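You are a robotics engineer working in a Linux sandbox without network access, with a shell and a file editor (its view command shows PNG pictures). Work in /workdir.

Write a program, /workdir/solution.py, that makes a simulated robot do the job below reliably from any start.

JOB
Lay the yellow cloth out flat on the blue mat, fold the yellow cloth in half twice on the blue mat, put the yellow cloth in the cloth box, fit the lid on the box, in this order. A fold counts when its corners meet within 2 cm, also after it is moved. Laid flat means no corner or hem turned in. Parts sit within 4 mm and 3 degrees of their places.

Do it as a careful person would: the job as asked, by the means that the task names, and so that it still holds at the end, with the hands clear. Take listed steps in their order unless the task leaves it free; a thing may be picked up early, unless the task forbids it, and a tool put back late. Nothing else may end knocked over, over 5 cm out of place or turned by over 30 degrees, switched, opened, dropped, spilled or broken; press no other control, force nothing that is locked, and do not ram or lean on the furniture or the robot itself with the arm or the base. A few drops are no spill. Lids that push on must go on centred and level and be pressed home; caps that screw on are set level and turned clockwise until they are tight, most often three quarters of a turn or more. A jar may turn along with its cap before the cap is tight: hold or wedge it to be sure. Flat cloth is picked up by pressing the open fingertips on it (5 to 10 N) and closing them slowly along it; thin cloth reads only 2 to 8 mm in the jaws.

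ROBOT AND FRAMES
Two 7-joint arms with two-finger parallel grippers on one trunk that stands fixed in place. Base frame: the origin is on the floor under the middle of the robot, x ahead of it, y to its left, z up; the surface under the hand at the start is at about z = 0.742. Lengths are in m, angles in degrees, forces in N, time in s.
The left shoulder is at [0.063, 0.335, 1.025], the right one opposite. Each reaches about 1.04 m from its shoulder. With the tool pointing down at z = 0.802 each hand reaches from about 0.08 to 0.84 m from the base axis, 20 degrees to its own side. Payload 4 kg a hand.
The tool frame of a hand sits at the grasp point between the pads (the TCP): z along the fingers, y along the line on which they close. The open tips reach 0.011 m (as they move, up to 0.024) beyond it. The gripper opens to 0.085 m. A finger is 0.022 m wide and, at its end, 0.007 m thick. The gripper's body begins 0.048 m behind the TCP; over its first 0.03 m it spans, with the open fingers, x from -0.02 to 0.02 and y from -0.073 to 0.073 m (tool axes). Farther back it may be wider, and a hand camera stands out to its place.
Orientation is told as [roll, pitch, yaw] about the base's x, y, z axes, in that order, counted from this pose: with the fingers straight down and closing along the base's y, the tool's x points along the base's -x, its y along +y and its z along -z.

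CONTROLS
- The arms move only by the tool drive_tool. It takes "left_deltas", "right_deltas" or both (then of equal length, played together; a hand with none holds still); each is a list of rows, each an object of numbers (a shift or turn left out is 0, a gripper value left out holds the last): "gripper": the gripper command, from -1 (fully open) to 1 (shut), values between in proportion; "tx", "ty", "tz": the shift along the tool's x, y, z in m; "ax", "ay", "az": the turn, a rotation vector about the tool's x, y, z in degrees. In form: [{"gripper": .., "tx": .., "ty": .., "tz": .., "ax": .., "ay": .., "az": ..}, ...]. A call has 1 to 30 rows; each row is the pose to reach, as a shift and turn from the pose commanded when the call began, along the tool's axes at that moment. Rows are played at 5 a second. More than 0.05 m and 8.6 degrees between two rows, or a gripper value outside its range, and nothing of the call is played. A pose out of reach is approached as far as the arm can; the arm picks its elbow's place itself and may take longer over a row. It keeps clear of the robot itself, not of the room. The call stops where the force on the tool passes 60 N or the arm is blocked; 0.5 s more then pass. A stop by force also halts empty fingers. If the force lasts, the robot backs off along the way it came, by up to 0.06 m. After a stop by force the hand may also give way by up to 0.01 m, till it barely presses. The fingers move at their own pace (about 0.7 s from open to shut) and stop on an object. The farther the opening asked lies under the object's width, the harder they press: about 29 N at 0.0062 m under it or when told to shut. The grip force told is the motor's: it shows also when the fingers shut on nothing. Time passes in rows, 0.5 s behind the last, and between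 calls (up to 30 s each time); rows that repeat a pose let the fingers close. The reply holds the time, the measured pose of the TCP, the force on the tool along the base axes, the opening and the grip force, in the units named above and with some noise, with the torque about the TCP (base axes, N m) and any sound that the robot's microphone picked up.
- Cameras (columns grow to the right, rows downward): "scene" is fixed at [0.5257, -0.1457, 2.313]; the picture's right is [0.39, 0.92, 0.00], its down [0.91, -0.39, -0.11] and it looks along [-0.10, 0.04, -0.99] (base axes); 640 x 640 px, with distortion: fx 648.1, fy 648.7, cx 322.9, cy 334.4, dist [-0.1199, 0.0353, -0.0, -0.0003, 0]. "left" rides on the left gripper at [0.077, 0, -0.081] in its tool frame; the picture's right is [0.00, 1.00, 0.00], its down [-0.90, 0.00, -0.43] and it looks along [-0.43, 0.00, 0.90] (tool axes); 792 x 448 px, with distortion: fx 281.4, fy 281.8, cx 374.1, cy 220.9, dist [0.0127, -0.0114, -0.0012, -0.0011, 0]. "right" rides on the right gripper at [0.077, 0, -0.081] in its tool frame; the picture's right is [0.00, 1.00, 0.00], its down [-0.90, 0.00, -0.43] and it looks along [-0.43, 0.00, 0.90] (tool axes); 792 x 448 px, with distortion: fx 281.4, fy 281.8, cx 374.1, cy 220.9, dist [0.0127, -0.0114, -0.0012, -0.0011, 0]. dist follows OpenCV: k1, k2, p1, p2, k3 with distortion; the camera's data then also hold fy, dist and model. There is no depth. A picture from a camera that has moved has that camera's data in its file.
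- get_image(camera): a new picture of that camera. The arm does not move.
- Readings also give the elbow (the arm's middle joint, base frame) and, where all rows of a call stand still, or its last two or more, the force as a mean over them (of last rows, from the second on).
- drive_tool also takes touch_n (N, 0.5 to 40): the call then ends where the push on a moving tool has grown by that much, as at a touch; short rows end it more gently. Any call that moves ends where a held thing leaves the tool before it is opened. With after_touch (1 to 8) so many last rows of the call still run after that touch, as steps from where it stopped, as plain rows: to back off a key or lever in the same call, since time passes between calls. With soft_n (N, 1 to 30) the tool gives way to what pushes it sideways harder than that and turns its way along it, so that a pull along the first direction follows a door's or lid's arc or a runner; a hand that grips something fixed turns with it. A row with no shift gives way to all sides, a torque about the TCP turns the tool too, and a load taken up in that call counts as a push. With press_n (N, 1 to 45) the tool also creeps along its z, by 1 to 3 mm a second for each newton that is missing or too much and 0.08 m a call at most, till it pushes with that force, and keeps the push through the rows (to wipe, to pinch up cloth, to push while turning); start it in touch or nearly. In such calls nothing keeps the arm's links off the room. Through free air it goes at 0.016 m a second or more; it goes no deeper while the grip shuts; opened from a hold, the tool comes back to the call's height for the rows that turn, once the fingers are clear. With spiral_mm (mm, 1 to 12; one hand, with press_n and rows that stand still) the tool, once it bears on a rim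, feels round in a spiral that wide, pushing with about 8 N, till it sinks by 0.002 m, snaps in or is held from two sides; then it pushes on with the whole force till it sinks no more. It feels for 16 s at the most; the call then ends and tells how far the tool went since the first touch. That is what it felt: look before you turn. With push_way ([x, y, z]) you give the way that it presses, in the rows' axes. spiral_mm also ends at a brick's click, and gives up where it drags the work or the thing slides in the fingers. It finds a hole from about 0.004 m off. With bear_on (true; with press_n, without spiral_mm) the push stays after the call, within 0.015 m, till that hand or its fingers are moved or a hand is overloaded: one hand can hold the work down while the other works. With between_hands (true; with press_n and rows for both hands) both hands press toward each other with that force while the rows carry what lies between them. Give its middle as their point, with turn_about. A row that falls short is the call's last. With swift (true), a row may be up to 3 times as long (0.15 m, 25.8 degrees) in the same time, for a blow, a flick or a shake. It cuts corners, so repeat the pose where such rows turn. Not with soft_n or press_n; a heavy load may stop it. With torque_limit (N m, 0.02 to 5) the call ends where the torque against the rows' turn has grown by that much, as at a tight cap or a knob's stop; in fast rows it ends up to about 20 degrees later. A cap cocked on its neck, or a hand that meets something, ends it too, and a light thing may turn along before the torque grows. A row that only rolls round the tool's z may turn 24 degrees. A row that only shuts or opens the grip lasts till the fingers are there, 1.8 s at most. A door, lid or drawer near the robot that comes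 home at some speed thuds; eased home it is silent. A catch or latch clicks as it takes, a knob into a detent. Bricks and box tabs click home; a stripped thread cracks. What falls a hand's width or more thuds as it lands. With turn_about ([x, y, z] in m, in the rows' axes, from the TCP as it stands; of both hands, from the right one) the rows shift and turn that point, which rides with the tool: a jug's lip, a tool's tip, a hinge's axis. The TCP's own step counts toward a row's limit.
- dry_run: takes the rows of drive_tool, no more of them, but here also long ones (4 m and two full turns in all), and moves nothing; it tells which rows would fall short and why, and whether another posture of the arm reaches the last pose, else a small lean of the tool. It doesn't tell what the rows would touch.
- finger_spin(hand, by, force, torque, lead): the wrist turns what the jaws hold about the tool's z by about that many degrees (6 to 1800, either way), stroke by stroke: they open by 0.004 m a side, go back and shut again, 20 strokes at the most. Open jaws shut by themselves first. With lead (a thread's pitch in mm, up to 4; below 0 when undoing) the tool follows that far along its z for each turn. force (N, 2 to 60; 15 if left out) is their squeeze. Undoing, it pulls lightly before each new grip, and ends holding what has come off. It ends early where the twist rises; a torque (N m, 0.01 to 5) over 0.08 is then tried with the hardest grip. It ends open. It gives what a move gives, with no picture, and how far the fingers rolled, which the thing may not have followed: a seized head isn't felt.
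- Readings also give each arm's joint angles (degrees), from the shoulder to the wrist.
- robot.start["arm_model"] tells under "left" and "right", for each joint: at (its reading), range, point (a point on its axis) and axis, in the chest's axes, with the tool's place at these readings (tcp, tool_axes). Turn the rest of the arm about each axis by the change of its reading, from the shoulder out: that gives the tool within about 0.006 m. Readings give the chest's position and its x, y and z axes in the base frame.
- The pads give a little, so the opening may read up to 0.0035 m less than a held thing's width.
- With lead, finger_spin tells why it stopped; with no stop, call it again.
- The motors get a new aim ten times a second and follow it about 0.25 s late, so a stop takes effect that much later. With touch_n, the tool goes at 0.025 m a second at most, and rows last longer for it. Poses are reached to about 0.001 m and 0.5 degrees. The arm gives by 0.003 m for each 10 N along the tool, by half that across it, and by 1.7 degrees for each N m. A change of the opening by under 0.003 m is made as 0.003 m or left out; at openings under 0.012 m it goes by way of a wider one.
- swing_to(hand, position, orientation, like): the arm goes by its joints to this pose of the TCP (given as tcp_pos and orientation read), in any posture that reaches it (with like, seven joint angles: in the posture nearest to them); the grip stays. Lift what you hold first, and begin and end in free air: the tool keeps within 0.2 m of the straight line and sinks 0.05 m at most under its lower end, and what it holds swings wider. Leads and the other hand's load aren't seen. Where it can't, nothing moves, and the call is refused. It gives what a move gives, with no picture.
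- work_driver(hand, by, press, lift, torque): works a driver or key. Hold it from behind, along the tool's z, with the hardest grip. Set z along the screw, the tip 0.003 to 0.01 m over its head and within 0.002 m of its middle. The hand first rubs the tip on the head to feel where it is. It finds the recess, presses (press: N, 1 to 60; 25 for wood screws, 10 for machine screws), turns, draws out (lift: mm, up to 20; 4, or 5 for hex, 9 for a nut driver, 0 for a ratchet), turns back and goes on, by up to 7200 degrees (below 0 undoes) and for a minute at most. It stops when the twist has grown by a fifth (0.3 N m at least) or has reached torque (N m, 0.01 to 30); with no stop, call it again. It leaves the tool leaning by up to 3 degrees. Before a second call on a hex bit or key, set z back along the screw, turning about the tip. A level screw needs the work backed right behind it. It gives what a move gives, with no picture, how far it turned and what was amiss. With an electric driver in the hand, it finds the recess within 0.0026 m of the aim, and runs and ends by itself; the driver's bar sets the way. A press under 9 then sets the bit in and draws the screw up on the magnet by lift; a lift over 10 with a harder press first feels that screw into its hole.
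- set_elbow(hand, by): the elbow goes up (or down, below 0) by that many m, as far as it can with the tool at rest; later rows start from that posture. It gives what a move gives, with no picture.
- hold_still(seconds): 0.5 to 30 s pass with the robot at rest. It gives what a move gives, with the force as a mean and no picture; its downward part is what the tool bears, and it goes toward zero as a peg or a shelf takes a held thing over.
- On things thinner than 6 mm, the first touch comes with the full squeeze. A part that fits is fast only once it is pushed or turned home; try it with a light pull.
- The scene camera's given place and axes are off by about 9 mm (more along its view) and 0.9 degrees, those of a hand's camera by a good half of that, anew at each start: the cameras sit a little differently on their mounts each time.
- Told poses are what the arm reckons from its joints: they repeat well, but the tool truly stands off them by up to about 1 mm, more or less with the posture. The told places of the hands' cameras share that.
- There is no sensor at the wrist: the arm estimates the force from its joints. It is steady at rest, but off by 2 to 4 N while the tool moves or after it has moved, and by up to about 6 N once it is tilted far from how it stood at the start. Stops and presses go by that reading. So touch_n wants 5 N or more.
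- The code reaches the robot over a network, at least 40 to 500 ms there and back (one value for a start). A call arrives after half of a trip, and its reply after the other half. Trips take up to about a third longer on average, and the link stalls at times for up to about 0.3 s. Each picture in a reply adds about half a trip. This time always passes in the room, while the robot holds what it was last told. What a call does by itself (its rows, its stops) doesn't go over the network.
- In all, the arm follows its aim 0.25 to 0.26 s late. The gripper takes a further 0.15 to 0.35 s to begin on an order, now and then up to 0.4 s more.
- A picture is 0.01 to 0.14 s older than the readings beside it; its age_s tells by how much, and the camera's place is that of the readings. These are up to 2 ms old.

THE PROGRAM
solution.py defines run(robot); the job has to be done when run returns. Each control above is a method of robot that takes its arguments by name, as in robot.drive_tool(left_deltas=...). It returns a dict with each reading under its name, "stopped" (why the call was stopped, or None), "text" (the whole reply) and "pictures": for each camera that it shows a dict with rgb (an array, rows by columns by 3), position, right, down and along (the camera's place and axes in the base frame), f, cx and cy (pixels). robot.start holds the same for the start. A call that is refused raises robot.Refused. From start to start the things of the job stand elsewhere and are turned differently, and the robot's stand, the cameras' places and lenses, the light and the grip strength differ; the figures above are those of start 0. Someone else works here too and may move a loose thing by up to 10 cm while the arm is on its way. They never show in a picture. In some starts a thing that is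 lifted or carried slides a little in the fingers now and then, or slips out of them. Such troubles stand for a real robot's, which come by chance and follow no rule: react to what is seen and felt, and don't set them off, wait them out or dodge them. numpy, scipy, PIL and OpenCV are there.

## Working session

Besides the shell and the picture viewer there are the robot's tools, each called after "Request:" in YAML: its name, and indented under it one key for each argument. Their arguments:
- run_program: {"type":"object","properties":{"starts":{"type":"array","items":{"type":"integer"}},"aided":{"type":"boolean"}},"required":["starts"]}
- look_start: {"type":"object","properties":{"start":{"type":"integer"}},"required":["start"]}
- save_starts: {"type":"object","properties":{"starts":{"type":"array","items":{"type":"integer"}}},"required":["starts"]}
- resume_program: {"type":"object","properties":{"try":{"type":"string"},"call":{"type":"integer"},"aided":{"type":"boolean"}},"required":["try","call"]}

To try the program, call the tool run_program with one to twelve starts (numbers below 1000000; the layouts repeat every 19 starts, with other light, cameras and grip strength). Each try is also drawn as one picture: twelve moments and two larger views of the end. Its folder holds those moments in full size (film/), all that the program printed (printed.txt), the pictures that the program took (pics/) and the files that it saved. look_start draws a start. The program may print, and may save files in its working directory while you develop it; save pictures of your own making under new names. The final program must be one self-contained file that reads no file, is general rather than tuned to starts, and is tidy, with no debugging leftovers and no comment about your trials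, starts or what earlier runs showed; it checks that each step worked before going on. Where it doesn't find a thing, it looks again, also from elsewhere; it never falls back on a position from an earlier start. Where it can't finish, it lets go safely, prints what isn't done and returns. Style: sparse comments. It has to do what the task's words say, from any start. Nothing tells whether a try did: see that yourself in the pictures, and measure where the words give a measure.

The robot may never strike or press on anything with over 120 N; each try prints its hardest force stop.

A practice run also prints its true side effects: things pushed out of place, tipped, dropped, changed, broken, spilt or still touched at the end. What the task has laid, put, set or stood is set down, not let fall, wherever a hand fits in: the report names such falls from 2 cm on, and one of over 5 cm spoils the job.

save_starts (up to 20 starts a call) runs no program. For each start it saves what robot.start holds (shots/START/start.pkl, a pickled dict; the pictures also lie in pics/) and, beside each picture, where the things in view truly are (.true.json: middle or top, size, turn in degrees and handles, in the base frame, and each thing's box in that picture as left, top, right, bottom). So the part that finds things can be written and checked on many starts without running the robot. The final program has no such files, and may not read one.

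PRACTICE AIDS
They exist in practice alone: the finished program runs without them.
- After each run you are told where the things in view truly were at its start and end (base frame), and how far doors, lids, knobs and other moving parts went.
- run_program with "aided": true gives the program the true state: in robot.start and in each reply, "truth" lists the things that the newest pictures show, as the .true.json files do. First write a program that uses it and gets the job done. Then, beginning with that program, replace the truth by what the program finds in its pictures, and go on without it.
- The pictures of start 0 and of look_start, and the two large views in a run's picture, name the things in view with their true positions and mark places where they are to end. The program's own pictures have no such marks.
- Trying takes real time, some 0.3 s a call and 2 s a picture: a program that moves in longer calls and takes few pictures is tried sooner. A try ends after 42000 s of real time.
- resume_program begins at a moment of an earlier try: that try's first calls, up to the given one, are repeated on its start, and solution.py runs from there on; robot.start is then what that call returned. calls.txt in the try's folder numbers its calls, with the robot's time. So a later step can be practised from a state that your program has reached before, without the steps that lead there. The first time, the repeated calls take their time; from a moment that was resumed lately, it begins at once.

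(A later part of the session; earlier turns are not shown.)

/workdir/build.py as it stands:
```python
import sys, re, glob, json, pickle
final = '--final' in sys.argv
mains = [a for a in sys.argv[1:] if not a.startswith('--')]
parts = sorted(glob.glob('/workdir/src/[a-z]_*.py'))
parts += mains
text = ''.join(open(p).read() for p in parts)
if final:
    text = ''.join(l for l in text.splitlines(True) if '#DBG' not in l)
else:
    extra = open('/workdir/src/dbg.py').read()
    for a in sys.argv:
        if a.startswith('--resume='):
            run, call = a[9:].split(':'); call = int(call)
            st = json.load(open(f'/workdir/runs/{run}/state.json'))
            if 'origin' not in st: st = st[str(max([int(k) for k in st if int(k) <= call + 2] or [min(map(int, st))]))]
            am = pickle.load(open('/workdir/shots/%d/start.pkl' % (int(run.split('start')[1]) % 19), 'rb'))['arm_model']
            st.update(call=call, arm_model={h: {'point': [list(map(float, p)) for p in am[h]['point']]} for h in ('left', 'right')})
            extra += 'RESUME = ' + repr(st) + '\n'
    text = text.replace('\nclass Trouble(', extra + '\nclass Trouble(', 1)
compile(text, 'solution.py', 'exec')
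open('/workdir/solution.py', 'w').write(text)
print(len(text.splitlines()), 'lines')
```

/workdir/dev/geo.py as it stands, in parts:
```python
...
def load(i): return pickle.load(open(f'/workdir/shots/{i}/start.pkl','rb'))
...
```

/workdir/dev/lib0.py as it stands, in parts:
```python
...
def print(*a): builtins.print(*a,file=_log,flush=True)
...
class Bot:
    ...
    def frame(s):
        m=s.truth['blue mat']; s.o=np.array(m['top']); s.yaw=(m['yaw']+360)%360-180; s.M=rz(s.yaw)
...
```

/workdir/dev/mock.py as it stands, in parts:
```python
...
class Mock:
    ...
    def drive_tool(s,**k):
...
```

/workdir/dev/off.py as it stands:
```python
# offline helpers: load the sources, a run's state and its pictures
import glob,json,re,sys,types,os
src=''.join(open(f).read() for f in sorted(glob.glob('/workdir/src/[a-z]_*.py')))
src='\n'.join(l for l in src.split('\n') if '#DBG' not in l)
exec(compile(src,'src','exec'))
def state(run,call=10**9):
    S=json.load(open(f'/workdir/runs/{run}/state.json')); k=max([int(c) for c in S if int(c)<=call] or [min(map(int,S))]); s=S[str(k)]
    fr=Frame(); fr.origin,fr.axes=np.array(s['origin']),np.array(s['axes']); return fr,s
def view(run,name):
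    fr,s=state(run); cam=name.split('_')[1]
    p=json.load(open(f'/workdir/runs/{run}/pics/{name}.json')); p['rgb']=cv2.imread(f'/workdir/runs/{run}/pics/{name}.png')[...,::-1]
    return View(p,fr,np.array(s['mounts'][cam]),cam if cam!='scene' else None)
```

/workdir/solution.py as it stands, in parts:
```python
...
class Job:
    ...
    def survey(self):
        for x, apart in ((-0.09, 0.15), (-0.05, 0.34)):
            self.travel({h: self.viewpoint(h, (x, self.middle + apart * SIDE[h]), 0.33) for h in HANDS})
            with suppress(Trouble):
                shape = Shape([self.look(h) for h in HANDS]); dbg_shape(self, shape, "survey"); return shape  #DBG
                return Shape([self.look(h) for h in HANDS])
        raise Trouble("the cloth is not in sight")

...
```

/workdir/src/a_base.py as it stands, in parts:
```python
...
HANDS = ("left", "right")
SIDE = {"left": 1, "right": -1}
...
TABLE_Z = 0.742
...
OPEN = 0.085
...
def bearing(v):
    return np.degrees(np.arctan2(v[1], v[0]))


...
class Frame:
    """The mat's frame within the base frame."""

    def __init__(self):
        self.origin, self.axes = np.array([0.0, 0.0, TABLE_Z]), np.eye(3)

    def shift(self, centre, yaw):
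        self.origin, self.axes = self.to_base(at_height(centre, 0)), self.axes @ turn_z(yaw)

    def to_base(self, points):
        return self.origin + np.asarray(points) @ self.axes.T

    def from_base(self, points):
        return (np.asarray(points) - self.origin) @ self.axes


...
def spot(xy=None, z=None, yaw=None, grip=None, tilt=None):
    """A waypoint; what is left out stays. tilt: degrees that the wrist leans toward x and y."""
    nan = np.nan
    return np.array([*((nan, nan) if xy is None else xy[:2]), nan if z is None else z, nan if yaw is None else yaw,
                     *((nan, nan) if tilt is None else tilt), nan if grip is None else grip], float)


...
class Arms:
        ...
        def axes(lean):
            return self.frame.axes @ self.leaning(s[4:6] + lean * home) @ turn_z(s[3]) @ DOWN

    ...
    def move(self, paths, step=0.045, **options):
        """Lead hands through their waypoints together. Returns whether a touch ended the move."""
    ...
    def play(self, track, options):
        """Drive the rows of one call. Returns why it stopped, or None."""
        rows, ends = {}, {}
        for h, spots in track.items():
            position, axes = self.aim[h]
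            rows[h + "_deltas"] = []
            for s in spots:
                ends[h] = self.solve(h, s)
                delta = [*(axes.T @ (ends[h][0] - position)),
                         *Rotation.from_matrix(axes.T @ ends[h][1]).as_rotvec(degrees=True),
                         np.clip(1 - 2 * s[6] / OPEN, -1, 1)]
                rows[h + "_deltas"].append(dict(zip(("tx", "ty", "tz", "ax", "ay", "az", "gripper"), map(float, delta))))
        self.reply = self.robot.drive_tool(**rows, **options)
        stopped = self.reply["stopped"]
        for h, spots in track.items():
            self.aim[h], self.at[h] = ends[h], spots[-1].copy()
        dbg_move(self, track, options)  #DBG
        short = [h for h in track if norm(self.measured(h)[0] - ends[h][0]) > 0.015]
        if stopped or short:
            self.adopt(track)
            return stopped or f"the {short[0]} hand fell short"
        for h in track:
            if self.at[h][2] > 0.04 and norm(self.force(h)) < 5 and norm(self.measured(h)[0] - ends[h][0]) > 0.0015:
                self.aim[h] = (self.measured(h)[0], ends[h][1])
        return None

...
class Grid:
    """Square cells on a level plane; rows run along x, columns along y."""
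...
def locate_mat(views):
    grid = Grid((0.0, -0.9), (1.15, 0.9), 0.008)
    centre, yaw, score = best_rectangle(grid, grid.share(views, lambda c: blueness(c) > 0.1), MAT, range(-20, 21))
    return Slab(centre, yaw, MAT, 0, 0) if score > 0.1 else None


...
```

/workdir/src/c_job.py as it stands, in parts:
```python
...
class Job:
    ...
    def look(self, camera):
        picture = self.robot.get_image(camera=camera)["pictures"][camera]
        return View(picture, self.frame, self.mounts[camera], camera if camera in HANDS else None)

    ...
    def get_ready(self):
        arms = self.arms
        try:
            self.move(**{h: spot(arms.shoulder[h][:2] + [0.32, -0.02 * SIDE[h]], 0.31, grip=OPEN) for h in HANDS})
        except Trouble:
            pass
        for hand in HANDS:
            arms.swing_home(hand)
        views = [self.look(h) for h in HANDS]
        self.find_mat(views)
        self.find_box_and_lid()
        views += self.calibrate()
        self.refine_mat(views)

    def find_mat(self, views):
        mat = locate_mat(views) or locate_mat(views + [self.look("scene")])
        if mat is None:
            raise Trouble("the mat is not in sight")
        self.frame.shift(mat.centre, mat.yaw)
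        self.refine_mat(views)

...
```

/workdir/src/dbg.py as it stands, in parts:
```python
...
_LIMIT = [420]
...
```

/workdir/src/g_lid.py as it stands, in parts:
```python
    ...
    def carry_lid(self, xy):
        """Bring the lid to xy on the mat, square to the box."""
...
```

Request:
run_program:
  starts: [0,2,3,4,6,8,9,10,12,14,16,18]
  aided: true

```text
start 0: the program ran to its end; ended at 1 s after 5 calls; force stops 0; side effects: none; picture: runs/032_start0/film.png
truly, at the start (base frame, m): yellow cloth middle [0.453, -0.203, 0.761], its own corners [[0.423, -0.176, 0.743], [0.344, -0.227, 0.75], [0.434, -0.273, 0.743], [0.575, -0.105, 0.743]], 25% lying open; blue mat top [0.453, -0.121, 0.742], turned 178.0 degrees; cloth box top [0.396, -0.464, 0.746], turned -92.0 degrees; box lid middle [0.485, 0.258, 0.761], turned -78.0 degrees; cloth box middle [0.396, -0.464, 0.764], turned -92.0 degrees
truly, at the end (base frame, m): yellow cloth middle [0.453, -0.203, 0.761], its own corners [[0.423, -0.176, 0.743], [0.344, -0.227, 0.75], [0.434, -0.273, 0.743], [0.575, -0.105, 0.743]], 25% lying open; blue mat top [0.453, -0.121, 0.742], turned 178.0 degrees; cloth box top [0.396, -0.464, 0.746], turned -92.0 degrees; box lid middle [0.485, 0.258, 0.761], turned -78.0 degrees; cloth box middle [0.396, -0.464, 0.764], turned -92.0 degrees
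Not done: laying the cloth flat, the first fold, the second fold, putting the cloth in the box, fitting the lid (row 1 steps farther than a row can; nothing moved).

start 2: the program ran to its end; ended at 1 s after 5 calls; force stops 0; side effects: none; picture: runs/032_start2/film.png
truly, at the start (base frame, m): yellow cloth middle [0.472, -0.063, 0.759], its own corners [[0.447, -0.051, 0.743], [0.395, -0.132, 0.749], [0.512, -0.124, 0.743], [0.536, 0.07, 0.743]], 26% lying open; blue mat top [0.538, -0.014, 0.742], turned 179.0 degrees; cloth box top [0.487, -0.358, 0.746], turned -91.0 degrees; box lid middle [0.523, 0.3, 0.761], turned -30.0 degrees; cloth box middle [0.487, -0.358, 0.764], turned -91.0 degrees
truly, at the end (base frame, m): yellow cloth middle [0.472, -0.063, 0.759], its own corners [[0.447, -0.051, 0.743], [0.395, -0.132, 0.749], [0.512, -0.124, 0.743], [0.536, 0.07, 0.743]], 26% lying open; blue mat top [0.538, -0.014, 0.742], turned 179.0 degrees; cloth box top [0.487, -0.358, 0.746], turned -91.0 degrees; box lid middle [0.523, 0.3, 0.761], turned -30.0 degrees; cloth box middle [0.487, -0.358, 0.764], turned -91.0 degrees
Not done: laying the cloth flat, the first fold, the second fold, putting the cloth in the box, fitting the lid (row 1 steps farther than a row can; nothing moved).

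start 3: the program ran to its end; ended at 1 s after 5 calls; force stops 0; side effects: none; picture: runs/032_start3/film.png
truly, at the start (base frame, m): yellow cloth middle [0.557, -0.044, 0.762], its own corners [[0.52, -0.025, 0.743], [0.468, -0.076, 0.762], [0.552, -0.115, 0.748], [0.678, 0.067, 0.744]], 22% lying open; blue mat top [0.593, -0.047, 0.742], turned 173.0 degrees; cloth box top [0.505, -0.383, 0.746], turned -97.0 degrees; box lid middle [0.71, 0.291, 0.761], turned 74.0 degrees; cloth box middle [0.505, -0.383, 0.764], turned -97.0 degrees; short steel stub middle [0.555, 0.608, 0.758], turned -97.0 degrees; flanged steel tube middle [0.574, 0.682, 0.77], turned -97.0 degrees; flanged steel tube middle [0.635, 0.604, 0.77], turned -97.0 degrees; bronze bellows middle [0.578, 0.757, 0.777], turned -97.0 degrees; bronze bellows middle [0.654, 0.677, 0.777], turned -97.0 degrees; flanged steel tube middle [0.658, 0.752, 0.77], turned -97.0 degrees; small copper blank middle [0.736, 0.573, 0.77], turned -7.0 degrees; small copper blank middle [0.741, 0.617, 0.77], turned -7.0 degrees; large steel blank middle [0.746, 0.661, 0.777], turned -7.0 degrees; large steel blank middle [0.752, 0.704, 0.777], turned -7.0 degrees; blank holder middle [0.748, 0.661, 0.754], turned -97.0 degrees
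truly, at the end (base frame, m): yellow cloth middle [0.557, -0.044, 0.762], its own corners [[0.52, -0.025, 0.743], [0.468, -0.076, 0.762], [0.552, -0.115, 0.748], [0.678, 0.067, 0.744]], 22% lying open; blue mat top [0.593, -0.047, 0.742], turned 173.0 degrees; cloth box top [0.505, -0.383, 0.746], turned -97.0 degrees; box lid middle [0.71, 0.291, 0.761], turned 74.0 degrees; cloth box middle [0.505, -0.383, 0.764], turned -97.0 degrees; short steel stub middle [0.555, 0.608, 0.758], turned -97.0 degrees; flanged steel tube middle [0.574, 0.682, 0.77], turned -97.0 degrees; flanged steel tube middle [0.635, 0.604, 0.77], turned -97.0 degrees; bronze bellows middle [0.578, 0.757, 0.777], turned -97.0 degrees; bronze bellows middle [0.654, 0.677, 0.777], turned -97.0 degrees; flanged steel tube middle [0.658, 0.752, 0.77], turned -97.0 degrees; small copper blank middle [0.736, 0.573, 0.77], turned -7.0 degrees; small copper blank middle [0.741, 0.617, 0.77], turned -7.0 degrees; large steel blank middle [0.746, 0.661, 0.777], turned -7.0 degrees; large steel blank middle [0.752, 0.704, 0.777], turned -7.0 degrees; blank holder middle [0.748, 0.661, 0.754], turned -97.0 degrees
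Not done: laying the cloth flat, the first fold, the second fold, putting the cloth in the box, fitting the lid (row 1 steps farther than a row can; nothing moved).

start 4: the program ran to its end; ended at 1 s after 5 calls; force stops 0; side effects: none; picture: runs/032_start4/film.png
truly, at the start (base frame, m): yellow cloth middle [0.494, -0.106, 0.762], its own corners [[0.462, -0.06, 0.744], [0.386, -0.131, 0.75], [0.467, -0.173, 0.743], [0.639, -0.023, 0.743]], 27% lying open; blue mat top [0.572, -0.089, 0.742], turned 177.0 degrees; cloth box top [0.509, -0.431, 0.746], turned -93.0 degrees; box lid middle [0.579, 0.255, 0.761], turned 173.0 degrees; cloth box middle [0.509, -0.431, 0.764], turned -93.0 degrees
truly, at the end (base frame, m): yellow cloth middle [0.494, -0.106, 0.762], its own corners [[0.462, -0.06, 0.744], [0.386, -0.131, 0.75], [0.467, -0.173, 0.743], [0.639, -0.023, 0.743]], 27% lying open; blue mat top [0.572, -0.089, 0.742], turned 177.0 degrees; cloth box top [0.509, -0.431, 0.746], turned -93.0 degrees; box lid middle [0.579, 0.255, 0.761], turned 173.0 degrees; cloth box middle [0.509, -0.431, 0.764], turned -93.0 degrees
Not done: laying the cloth flat, the first fold, the second fold, putting the cloth in the box, fitting the lid (row 1 steps farther than a row can; nothing moved).

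start 6: the program ran to its end; ended at 1 s after 5 calls; force stops 0; side effects: none; picture: runs/032_start6/film.png
truly, at the start (base frame, m): yellow cloth middle [0.549, 0.107, 0.761], its own corners [[0.512, 0.133, 0.742], [0.448, 0.062, 0.752], [0.546, 0.023, 0.743], [0.656, 0.195, 0.743]], 29% lying open; blue mat top [0.567, 0.136, 0.742], turned -173.0 degrees; cloth box top [0.56, -0.212, 0.746], turned -83.0 degrees; box lid middle [0.563, 0.466, 0.761], turned 149.0 degrees; cloth box middle [0.56, -0.212, 0.764], turned -83.0 degrees
truly, at the end (base frame, m): yellow cloth middle [0.549, 0.107, 0.761], its own corners [[0.512, 0.133, 0.742], [0.448, 0.062, 0.752], [0.546, 0.023, 0.743], [0.656, 0.195, 0.743]], 29% lying open; blue mat top [0.567, 0.136, 0.742], turned -173.0 degrees; cloth box top [0.56, -0.212, 0.746], turned -83.0 degrees; box lid middle [0.563, 0.466, 0.761], turned 149.0 degrees; cloth box middle [0.56, -0.212, 0.764], turned -83.0 degrees
Not done: laying the cloth flat, the first fold, the second fold, putting the cloth in the box, fitting the lid (row 1 steps farther than a row can; nothing moved).

start 8: the program ran to its end; ended at 2 s after 5 calls; force stops 0; side effects: none; picture: runs/032_start8/film.png
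truly, at the start (base frame, m): yellow cloth middle [0.378, -0.008, 0.762], its own corners [[0.351, 0.022, 0.742], [0.291, -0.063, 0.745], [0.365, -0.087, 0.743], [0.484, 0.103, 0.743]], 26% lying open; blue mat top [0.446, 0.025, 0.742], turned -177.0 degrees; cloth box top [0.419, -0.322, 0.746], turned -87.0 degrees; box lid middle [0.429, 0.371, 0.761], turned -14.0 degrees; cloth box middle [0.419, -0.322, 0.764], turned -87.0 degrees
truly, at the end (base frame, m): yellow cloth middle [0.378, -0.008, 0.762], its own corners [[0.351, 0.022, 0.742], [0.291, -0.063, 0.745], [0.365, -0.087, 0.743], [0.484, 0.103, 0.743]], 26% lying open; blue mat top [0.446, 0.025, 0.742], turned -177.0 degrees; cloth box top [0.419, -0.322, 0.746], turned -87.0 degrees; box lid middle [0.429, 0.371, 0.761], turned -14.0 degrees; cloth box middle [0.419, -0.322, 0.764], turned -87.0 degrees
Not done: laying the cloth flat, the first fold, the second fold, putting the cloth in the box, fitting the lid (row 1 steps farther than a row can; nothing moved).

start 9: the program ran to its end; ended at 1 s after 5 calls; force stops 0; side effects: none; picture: runs/032_start9/film.png
truly, at the start (base frame, m): yellow cloth middle [0.618, 0.098, 0.761], its own corners [[0.58, 0.123, 0.743], [0.517, 0.055, 0.752], [0.611, 0.02, 0.743], [0.758, 0.184, 0.743]], 25% lying open; blue mat top [0.644, 0.049, 0.742], turned -175.0 degrees; cloth box top [0.627, -0.298, 0.746], turned -85.0 degrees; box lid middle [0.669, 0.429, 0.761], turned -168.0 degrees; cloth box middle [0.627, -0.298, 0.764], turned -85.0 degrees
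truly, at the end (base frame, m): yellow cloth middle [0.618, 0.098, 0.761], its own corners [[0.58, 0.123, 0.743], [0.517, 0.055, 0.752], [0.611, 0.02, 0.743], [0.758, 0.184, 0.743]], 25% lying open; blue mat top [0.644, 0.049, 0.742], turned -175.0 degrees; cloth box top [0.627, -0.298, 0.746], turned -85.0 degrees; box lid middle [0.669, 0.429, 0.761], turned -168.0 degrees; cloth box middle [0.627, -0.298, 0.764], turned -85.0 degrees
Not done: laying the cloth flat, the first fold, the second fold, putting the cloth in the box, fitting the lid (row 1 steps farther than a row can; nothing moved).

start 10: the program ran to its end; ended at 1 s after 5 calls; force stops 0; side effects: none; picture: runs/032_start10/film.png
truly, at the start (base frame, m): yellow cloth middle [0.454, 0.008, 0.759], its own corners [[0.424, 0.048, 0.742], [0.358, -0.033, 0.751], [0.498, -0.059, 0.747], [0.517, 0.138, 0.746]], 31% lying open; blue mat top [0.461, -0.048, 0.742], turned -176.0 degrees; cloth box top [0.436, -0.394, 0.746], turned -86.0 degrees; box lid middle [0.404, 0.31, 0.761], turned -125.0 degrees; cloth box middle [0.436, -0.394, 0.764], turned -86.0 degrees
truly, at the end (base frame, m): yellow cloth middle [0.454, 0.008, 0.759], its own corners [[0.424, 0.048, 0.742], [0.358, -0.033, 0.751], [0.498, -0.059, 0.747], [0.517, 0.138, 0.746]], 31% lying open; blue mat top [0.461, -0.048, 0.742], turned -176.0 degrees; cloth box top [0.436, -0.394, 0.746], turned -86.0 degrees; box lid middle [0.404, 0.31, 0.761], turned -125.0 degrees; cloth box middle [0.436, -0.394, 0.764], turned -86.0 degrees
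Not done: laying the cloth flat, the first fold, the second fold, putting the cloth in the box, fitting the lid (row 1 steps farther than a row can; nothing moved).

start 12: the program ran to its end; ended at 2 s after 5 calls; force stops 0; side effects: none; picture: runs/032_start12/film.png
truly, at the start (base frame, m): yellow cloth middle [0.636, 0.013, 0.762], its own corners [[0.592, 0.039, 0.743], [0.527, -0.019, 0.751], [0.628, -0.054, 0.743], [0.736, 0.151, 0.743]], 27% lying open; blue mat top [0.575, 0.044, 0.742], turned 178.0 degrees; cloth box top [0.514, -0.298, 0.746], turned -92.0 degrees; box lid middle [0.633, 0.344, 0.761], turned 72.0 degrees; cloth box middle [0.514, -0.298, 0.764], turned -92.0 degrees
truly, at the end (base frame, m): yellow cloth middle [0.636, 0.013, 0.762], its own corners [[0.592, 0.039, 0.743], [0.527, -0.019, 0.751], [0.628, -0.054, 0.743], [0.736, 0.151, 0.743]], 27% lying open; blue mat top [0.575, 0.044, 0.742], turned 178.0 degrees; cloth box top [0.514, -0.298, 0.746], turned -92.0 degrees; box lid middle [0.633, 0.344, 0.761], turned 72.0 degrees; cloth box middle [0.514, -0.298, 0.764], turned -92.0 degrees
Not done: laying the cloth flat, the first fold, the second fold, putting the cloth in the box, fitting the lid (row 1 steps farther than a row can; nothing moved).

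start 14: the program ran to its end; ended at 1 s after 5 calls; force stops 0; side effects: none; picture: runs/032_start14/film.png
truly, at the start (base frame, m): yellow cloth middle [0.558, -0.072, 0.765], its own corners [[0.532, -0.048, 0.742], [0.47, -0.13, 0.751], [0.571, -0.126, 0.759], [0.689, 0.025, 0.745]], 22% lying open; blue mat top [0.543, -0.043, 0.742], turned -179.0 degrees; cloth box top [0.504, -0.388, 0.746], turned -89.0 degrees; box lid middle [0.577, 0.323, 0.761], turned -31.0 degrees; cloth box middle [0.504, -0.388, 0.764], turned -89.0 degrees
truly, at the end (base frame, m): yellow cloth middle [0.558, -0.072, 0.765], its own corners [[0.532, -0.048, 0.742], [0.47, -0.13, 0.751], [0.571, -0.126, 0.759], [0.689, 0.025, 0.745]], 22% lying open; blue mat top [0.543, -0.043, 0.742], turned -179.0 degrees; cloth box top [0.504, -0.388, 0.746], turned -89.0 degrees; box lid middle [0.577, 0.323, 0.761], turned -31.0 degrees; cloth box middle [0.504, -0.388, 0.764], turned -89.0 degrees
Not done: laying the cloth flat, the first fold, the second fold, putting the cloth in the box, fitting the lid (row 1 steps farther than a row can; nothing moved).

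start 16: the program ran to its end; ended at 1 s after 5 calls; force stops 0; side effects: none; picture: runs/032_start16/film.png
truly, at the start (base frame, m): yellow cloth middle [0.583, 0.064, 0.76], its own corners [[0.541, 0.092, 0.743], [0.497, -0.011, 0.768], [0.575, -0.011, 0.743], [0.711, 0.192, 0.743]], 31% lying open; blue mat top [0.609, 0.085, 0.742], turned -177.0 degrees; cloth box top [0.582, -0.261, 0.746], turned -87.0 degrees; box lid middle [0.606, 0.395, 0.761], turned 53.0 degrees; cloth box middle [0.582, -0.261, 0.764], turned -87.0 degrees
truly, at the end (base frame, m): yellow cloth middle [0.583, 0.064, 0.76], its own corners [[0.541, 0.092, 0.743], [0.497, -0.011, 0.768], [0.575, -0.011, 0.743], [0.711, 0.192, 0.743]], 31% lying open; blue mat top [0.609, 0.085, 0.742], turned -177.0 degrees; cloth box top [0.582, -0.261, 0.746], turned -87.0 degrees; box lid middle [0.606, 0.395, 0.761], turned 53.0 degrees; cloth box middle [0.582, -0.261, 0.764], turned -87.0 degrees
Not done: laying the cloth flat, the first fold, the second fold, putting the cloth in the box, fitting the lid (row 1 steps farther than a row can; nothing moved).

start 18: the program ran to its end; ended at 2 s after 5 calls; force stops 0; side effects: none; picture: runs/032_start18/film.png
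truly, at the start (base frame, m): yellow cloth middle [0.586, 0.094, 0.761], its own corners [[0.549, 0.105, 0.743], [0.524, 0.006, 0.754], [0.63, 0.02, 0.749], [0.628, 0.256, 0.746]], 23% lying open; blue mat top [0.596, 0.051, 0.742], turned -177.0 degrees; cloth box top [0.569, -0.296, 0.746], turned -87.0 degrees; box lid middle [0.553, 0.419, 0.761], turned -119.0 degrees; cloth box middle [0.569, -0.296, 0.764], turned -87.0 degrees
truly, at the end (base frame, m): yellow cloth middle [0.586, 0.094, 0.761], its own corners [[0.549, 0.105, 0.743], [0.524, 0.006, 0.754], [0.63, 0.02, 0.749], [0.628, 0.256, 0.746]], 23% lying open; blue mat top [0.596, 0.051, 0.742], turned -177.0 degrees; cloth box top [0.569, -0.296, 0.746], turned -87.0 degrees; box lid middle [0.553, 0.419, 0.761], turned -119.0 degrees; cloth box middle [0.569, -0.296, 0.764], turned -87.0 degrees
Not done: laying the cloth flat, the first fold, the second fold, putting the cloth in the box, fitting the lid (row 1 steps farther than a row can; nothing moved).
```

```bash
cd /workdir; python3 - <<'E'
p='src/a_base.py'; s=open(p).read()
s=s.replace('''        self.origin, self.axes = np.array([0.0, 0.0, TABLE_Z]), np.eye(3)''','''        self.origin, self.axes = np.array([1.0, 0.0, TABLE_Z]), np.eye(3)''')
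s=s.replace('''    """The mat's frame within the base frame."""''','''    """The mat's frame within the base frame; it lies far ahead until the mat is found."""''')
s=s.replace("grid = Grid((0.0, -0.9), (1.15, 0.9), 0.008)","grid = Grid((-1.0, -0.9), (0.15, 0.9), 0.008)")
s=s.replace('''        self.reply = self.robot.drive_tool(**rows, **options)
''','''        try:
            self.reply = self.robot.drive_tool(**rows, **options)
        except self.robot.Refused as refusal:
            return str(refusal)
''')
open(p,'w').write(s)
p='src/c_job.py'; s=open(p).read()
s=s.replace('''        try:
            self.move(**{h: spot(arms.shoulder[h][:2] + [0.32, -0.02 * SIDE[h]], 0.31, grip=OPEN) for h in HANDS})
        except Trouble:
            pass
''','''        with suppress(Trouble):
            self.move(**{h: spot(self.frame.from_base(arms.shoulder[h] + [0.32, -0.02 * SIDE[h], 0]), 0.31, grip=OPEN) for h in HANDS})
''')
open(p,'w').write(s)
E
python3 - <<'E'
import sys; sys.path.insert(0,'/workdir/dev')
from mock import *
for n in range(19):
    r=Mock(n); j=Job(r); a=j.arms
    print(n,np.round(r.start['left_tcp_pos'],2),np.round(r.start['right_tcp_pos'],2),end=' ')
    try: j.move(**{h: spot(j.frame.from_base(a.shoulder[h] + [0.32, -0.02 * SIDE[h], 0]), 0.31, grip=OPEN) for h in HANDS}); print('ok')
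    except Trouble as t: print(t)
E
diff <(grep -A14 "def get_ready" runs/012_start1/solution.py) <(grep -A14 "def get_ready" src/c_job.py); python3 build.py
```

```text
0 [0.54 0.01 1.08] [ 0.45 -0.42  1.09] ok
1 [0.45 0.1  1.09] [ 0.53 -0.33  0.99] ok
2 [0.51 0.18 1.04] [ 0.47 -0.28  1.02] ok
3 [0.45 0.6  1.06] [ 0.47 -0.35  1.07] ok
4 [0.53 0.11 1.01] [ 0.5  -0.37  1.03] ok
5 [0.49 0.24 0.99] [ 0.52 -0.17  0.98] ok
6 [0.47 0.27 1.05] [ 0.52 -0.15  0.99] ok
7 [0.37 0.03 1.01] [ 0.51 -0.33  1.  ] ok
8 [0.5 0.2 1. ] [ 0.51 -0.29  1.02] ok
9 [0.49 0.23 0.99] [ 0.51 -0.17  1.04] ok
10 [0.46 0.06 1.09] [ 0.46 -0.3   1.08] ok
11 [0.43 0.17 1.08] [ 0.47 -0.28  1.05] ok
12 [0.41 0.2  1.07] [ 0.43 -0.17  1.08] ok
13 [0.52 0.15 1.  ] [ 0.46 -0.28  1.06] ok
14 [0.52 0.15 1.  ] [ 0.47 -0.28  1.04] ok
15 [0.46 0.28 1.03] [ 0.52 -0.15  1.03] ok
16 [0.47 0.28 1.07] [ 0.49 -0.23  1.04] ok
17 [0.52 0.16 1.02] [ 0.48 -0.26  1.04] ok
18 [0.48 0.25 1.01] [ 0.5  -0.22  1.  ] ok
3,6c3,4
<         try:
<             self.move(**{h: spot(arms.shoulder[h][:2] + [0.32, -0.02 * SIDE[h]], 0.31, grip=OPEN) for h in HANDS})
<         except Trouble:
<             pass
---
>         with suppress(Trouble):
>             self.move(**{h: spot(self.frame.from_base(arms.shoulder[h] + [0.32, -0.02 * SIDE[h], 0]), 0.31, grip=OPEN) for h in HANDS})
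9c7,8
<         self.find_mat()
---
>         views = [self.look(h) for h in HANDS]
>         self.find_mat(views)
11c10,11
<         self.calibrate()
---
>         views += self.calibrate()
>         self.refine_mat(views)
13,15c13,15
<     def find_mat(self):
<         views = [self.look(h) for h in HANDS]
<         mat = locate_mat(views + [self.look("scene")])
---
>     def find_mat(self, views):
>         mat = locate_mat(views) or locate_mat(views + [self.look("scene")])
>         if mat is None:
1423 lines
```

```bash
cd /workdir; python3 - <<'E'
import sys; sys.path.insert(0,'/workdir/dev')
from mock import *
for run in sorted(glob.glob('runs/012_*'))[:3]:
    n=int(run.split('start')[1]); r=Mock(n); j=Job(r)
    fs={c:sorted(glob.glob(f'{run}/pics/*_{c}.png')) for c in ('left','right','scene')}
    for c in HANDS: fs[c]=[f for f in fs[c] if not os.path.basename(f).startswith('000')]
    def gi(camera):
        f=fs[camera].pop(0); p=json.load(open(f[:-3]+'json')); p['rgb']=cv2.imread(f)[...,::-1]; return {'pictures':{camera:p}}
    r.get_image=gi
    j.get_ready(); print(n,j.frame.origin,j.lid.centre,j.box.centre)
    r.job=j; del r.get_image; r.poly=np.zeros((3,2))
    j.knob_under=lambda h,t: j.lid.centre; j.find_knob=lambda h:None
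    j.carry_lid(j.lid.centre.copy())
E
```

```text
Traceback (most recent call last):
  File "<stdin>", line 10, in <module>
  File "src", line 657, in get_ready
  File "src", line 616, in look
  File "<stdin>", line 8, in gi
IndexError: pop from empty list
```

```bash
cd /workdir; ls runs/012_start*/pics | head -30 | tr '\n' ' '; for d in runs/00[2-9]*; do echo -n "$d:$(ls $d/pics 2>/dev/null| wc -l) "; done; du -sh runs; df -h /workdir | tail -1
```

```text
runs/002_start1:0 runs/003_start1:0 runs/003_start11:0 runs/003_start4:0 runs/004_start1:0 runs/004_start11:0 runs/004_start4:0 runs/005_start11:0 runs/006_start11:0 runs/007_start11:0 runs/008_start11:0 runs/009_start0:0 runs/009_start1:0 runs/009_start10:0 runs/009_start11:0 runs/009_start2:0 runs/009_start3:0 runs/009_start4:0 runs/009_start5:0 runs/009_start6:0 runs/009_start7:0 runs/009_start8:0 runs/009_start9:0 257M	runs
/dev/vda        252G  1.8G   80G   3% /ls: cannot access 'runs/012_start*/pics': No such file or directory
```

```bash
cd /workdir; python3 - <<'E'
import sys; sys.path.insert(0,'/workdir/dev')
from mock import *
for n in (0,6,9):
    r=Mock(n); j=Job(r); r.get_image=lambda camera: r.start
    j.find_mat([j.look(h) for h in HANDS]); print(n,j.frame.origin,bearing(j.frame.axes[:,0]))
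E
cat > dev/x13.py <<'E'

_LIMIT[0] = 32
E
python3 build.py dev/x13.py
```

```text
0 [ 0.45193269 -0.11689169  0.742     ] -1.9790854883616706
6 [0.57316246 0.13709412 0.742     ] 6.718737163306191
9 [0.64768184 0.04407364 0.742     ] 4.5439880015188505
1425 lines
```

Request:
run_program:
  starts: [0]
  aided: true

```text
start 0: the program ran to its end; ended at 53 s after 32 calls; force stops 0; side effects: cloth box lid is still touched; picture: runs/033_start0/film.png
truly, at the start (base frame, m): yellow cloth middle [0.453, -0.203, 0.761], its own corners [[0.423, -0.176, 0.743], [0.344, -0.227, 0.75], [0.434, -0.273, 0.743], [0.575, -0.105, 0.743]], 25% lying open; blue mat top [0.453, -0.121, 0.742], turned 178.0 degrees; cloth box top [0.396, -0.464, 0.746], turned -92.0 degrees; box lid middle [0.485, 0.258, 0.761], turned -78.0 degrees; cloth box middle [0.396, -0.464, 0.764], turned -92.0 degrees
truly, at the end (base frame, m): yellow cloth middle [0.453, -0.203, 0.761], its own corners [[0.423, -0.176, 0.743], [0.344, -0.227, 0.75], [0.434, -0.273, 0.743], [0.575, -0.105, 0.743]], 25% lying open; blue mat top [0.453, -0.121, 0.742], turned 178.0 degrees; cloth box top [0.396, -0.464, 0.746], turned -92.0 degrees; box lid middle [0.386, 0.31, 0.761], turned -91.0 degrees; short steel stub middle [0.357, 0.528, 0.758], turned -92.0 degrees; flanged steel tube middle [0.437, 0.53, 0.77], turned -92.0 degrees; small copper blank middle [0.54, 0.509, 0.77], turned -2.0 degrees; small copper blank middle [0.541, 0.553, 0.77], turned -2.0 degrees; flanged steel tube middle [0.369, 0.603, 0.77], turned -92.0 degrees; bronze bellows middle [0.449, 0.605, 0.777], turned -92.0 degrees; large steel blank middle [0.543, 0.597, 0.777], turned -2.0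 degrees; blank holder middle [0.544, 0.597, 0.754], turned -92.0 degrees; cloth box middle [0.396, -0.464, 0.764], turned -92.0 degrees; large steel blank middle [0.544, 0.641, 0.777], turned -2.0 degrees; bronze bellows middle [0.366, 0.678, 0.777], turned -92.0 degrees; flanged steel tube middle [0.446, 0.68, 0.77], turned -92.0 degrees
  ^^^^^^^^^^^^^^^^^^^^^^^^^^^^^^^^
RuntimeError: call limit
```

```bash
cd /workdir; grep -v "^    #" runs/033_start0/log.txt | cut -c1-170 | head -30
```

```text
mat [0.4533, -0.1178, 0.742] -1.6469 {'name': 'blue mat', 'top': [0.453, -0.121, 0.742], 'size': [0.487, 1.02], 'yaw': 178.0}
calib left [1.0] [0.0005, 0.0001, -0.0018, 0.0012, 0.0029, 0.0061] [0.0224, 0.3782] 14.1139 [0.2557, 0.2557]
calib right [1.0] [0.0014, -0.0019, -0.0008, 0.0035, 0.0019, 0.0079] [-0.0467, -0.3477] -0.0122 [0.2502, 0.2502]
  TRUE box lid [0.0208, 0.3766, 0.019] yaw 13.6 tilt 0
  TRUE cloth box [-0.0474, -0.3477, 0.022] yaw -0.4 tilt 0
mat [0.4547, -0.12, 0.742] -1.7491 {'name': 'blue mat', 'top': [0.453, -0.121, 0.742], 'size': [0.487, 1.02], 'yaw': 178.0}
knob [0.0202, 0.3813] 0.038
knob [0.0202, 0.3813] 0.038
held [0.0197, 0.3817] 14.1197 0.2606 0.74
  TRUE box lid [0.0177, 0.3787, 0.031] yaw 13.7 tilt 0
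Traceback (most recent call last):
  File "solution.py", line 1417, in run
    job.work()
    ~~~~~~~~^^
  File "solution.py", line 1402, in work
    self.carry_lid(LID_PARK)
    ~~~~~~~~~~~~~~^^^^^^^^^^
  File "solution.py", line 1322, in carry_lid
    self.open_hand(hand)
    ~~~~~~~~~~~~~~^^^^^^
  File "solution.py", line 1308, in open_hand
    self.move(**{hand: spot(grip=max(width, arms.at[hand][6]))})
    ~~~~~~~~~^^^^^^^^^^^^^^^^^^^^^^^^^^^^^^^^^^^^^^^^^^^^^^^^^^^
  File "solution.py", line 714, in move
    self.arms.move(paths, step)
    ~~~~~~~~~~~~~~^^^^^^^^^^^^^
  File "solution.py", line 281, in move
    stopped = self.play({h: t[first:first + 30] for h, t in track.items()}, options)
  File "solution.py", line 313, in play
    self.reply = self.robot.drive_tool(**rows, **options)
```

```bash
cd /workdir; python3 build.py
```

```text
1423 lines
```

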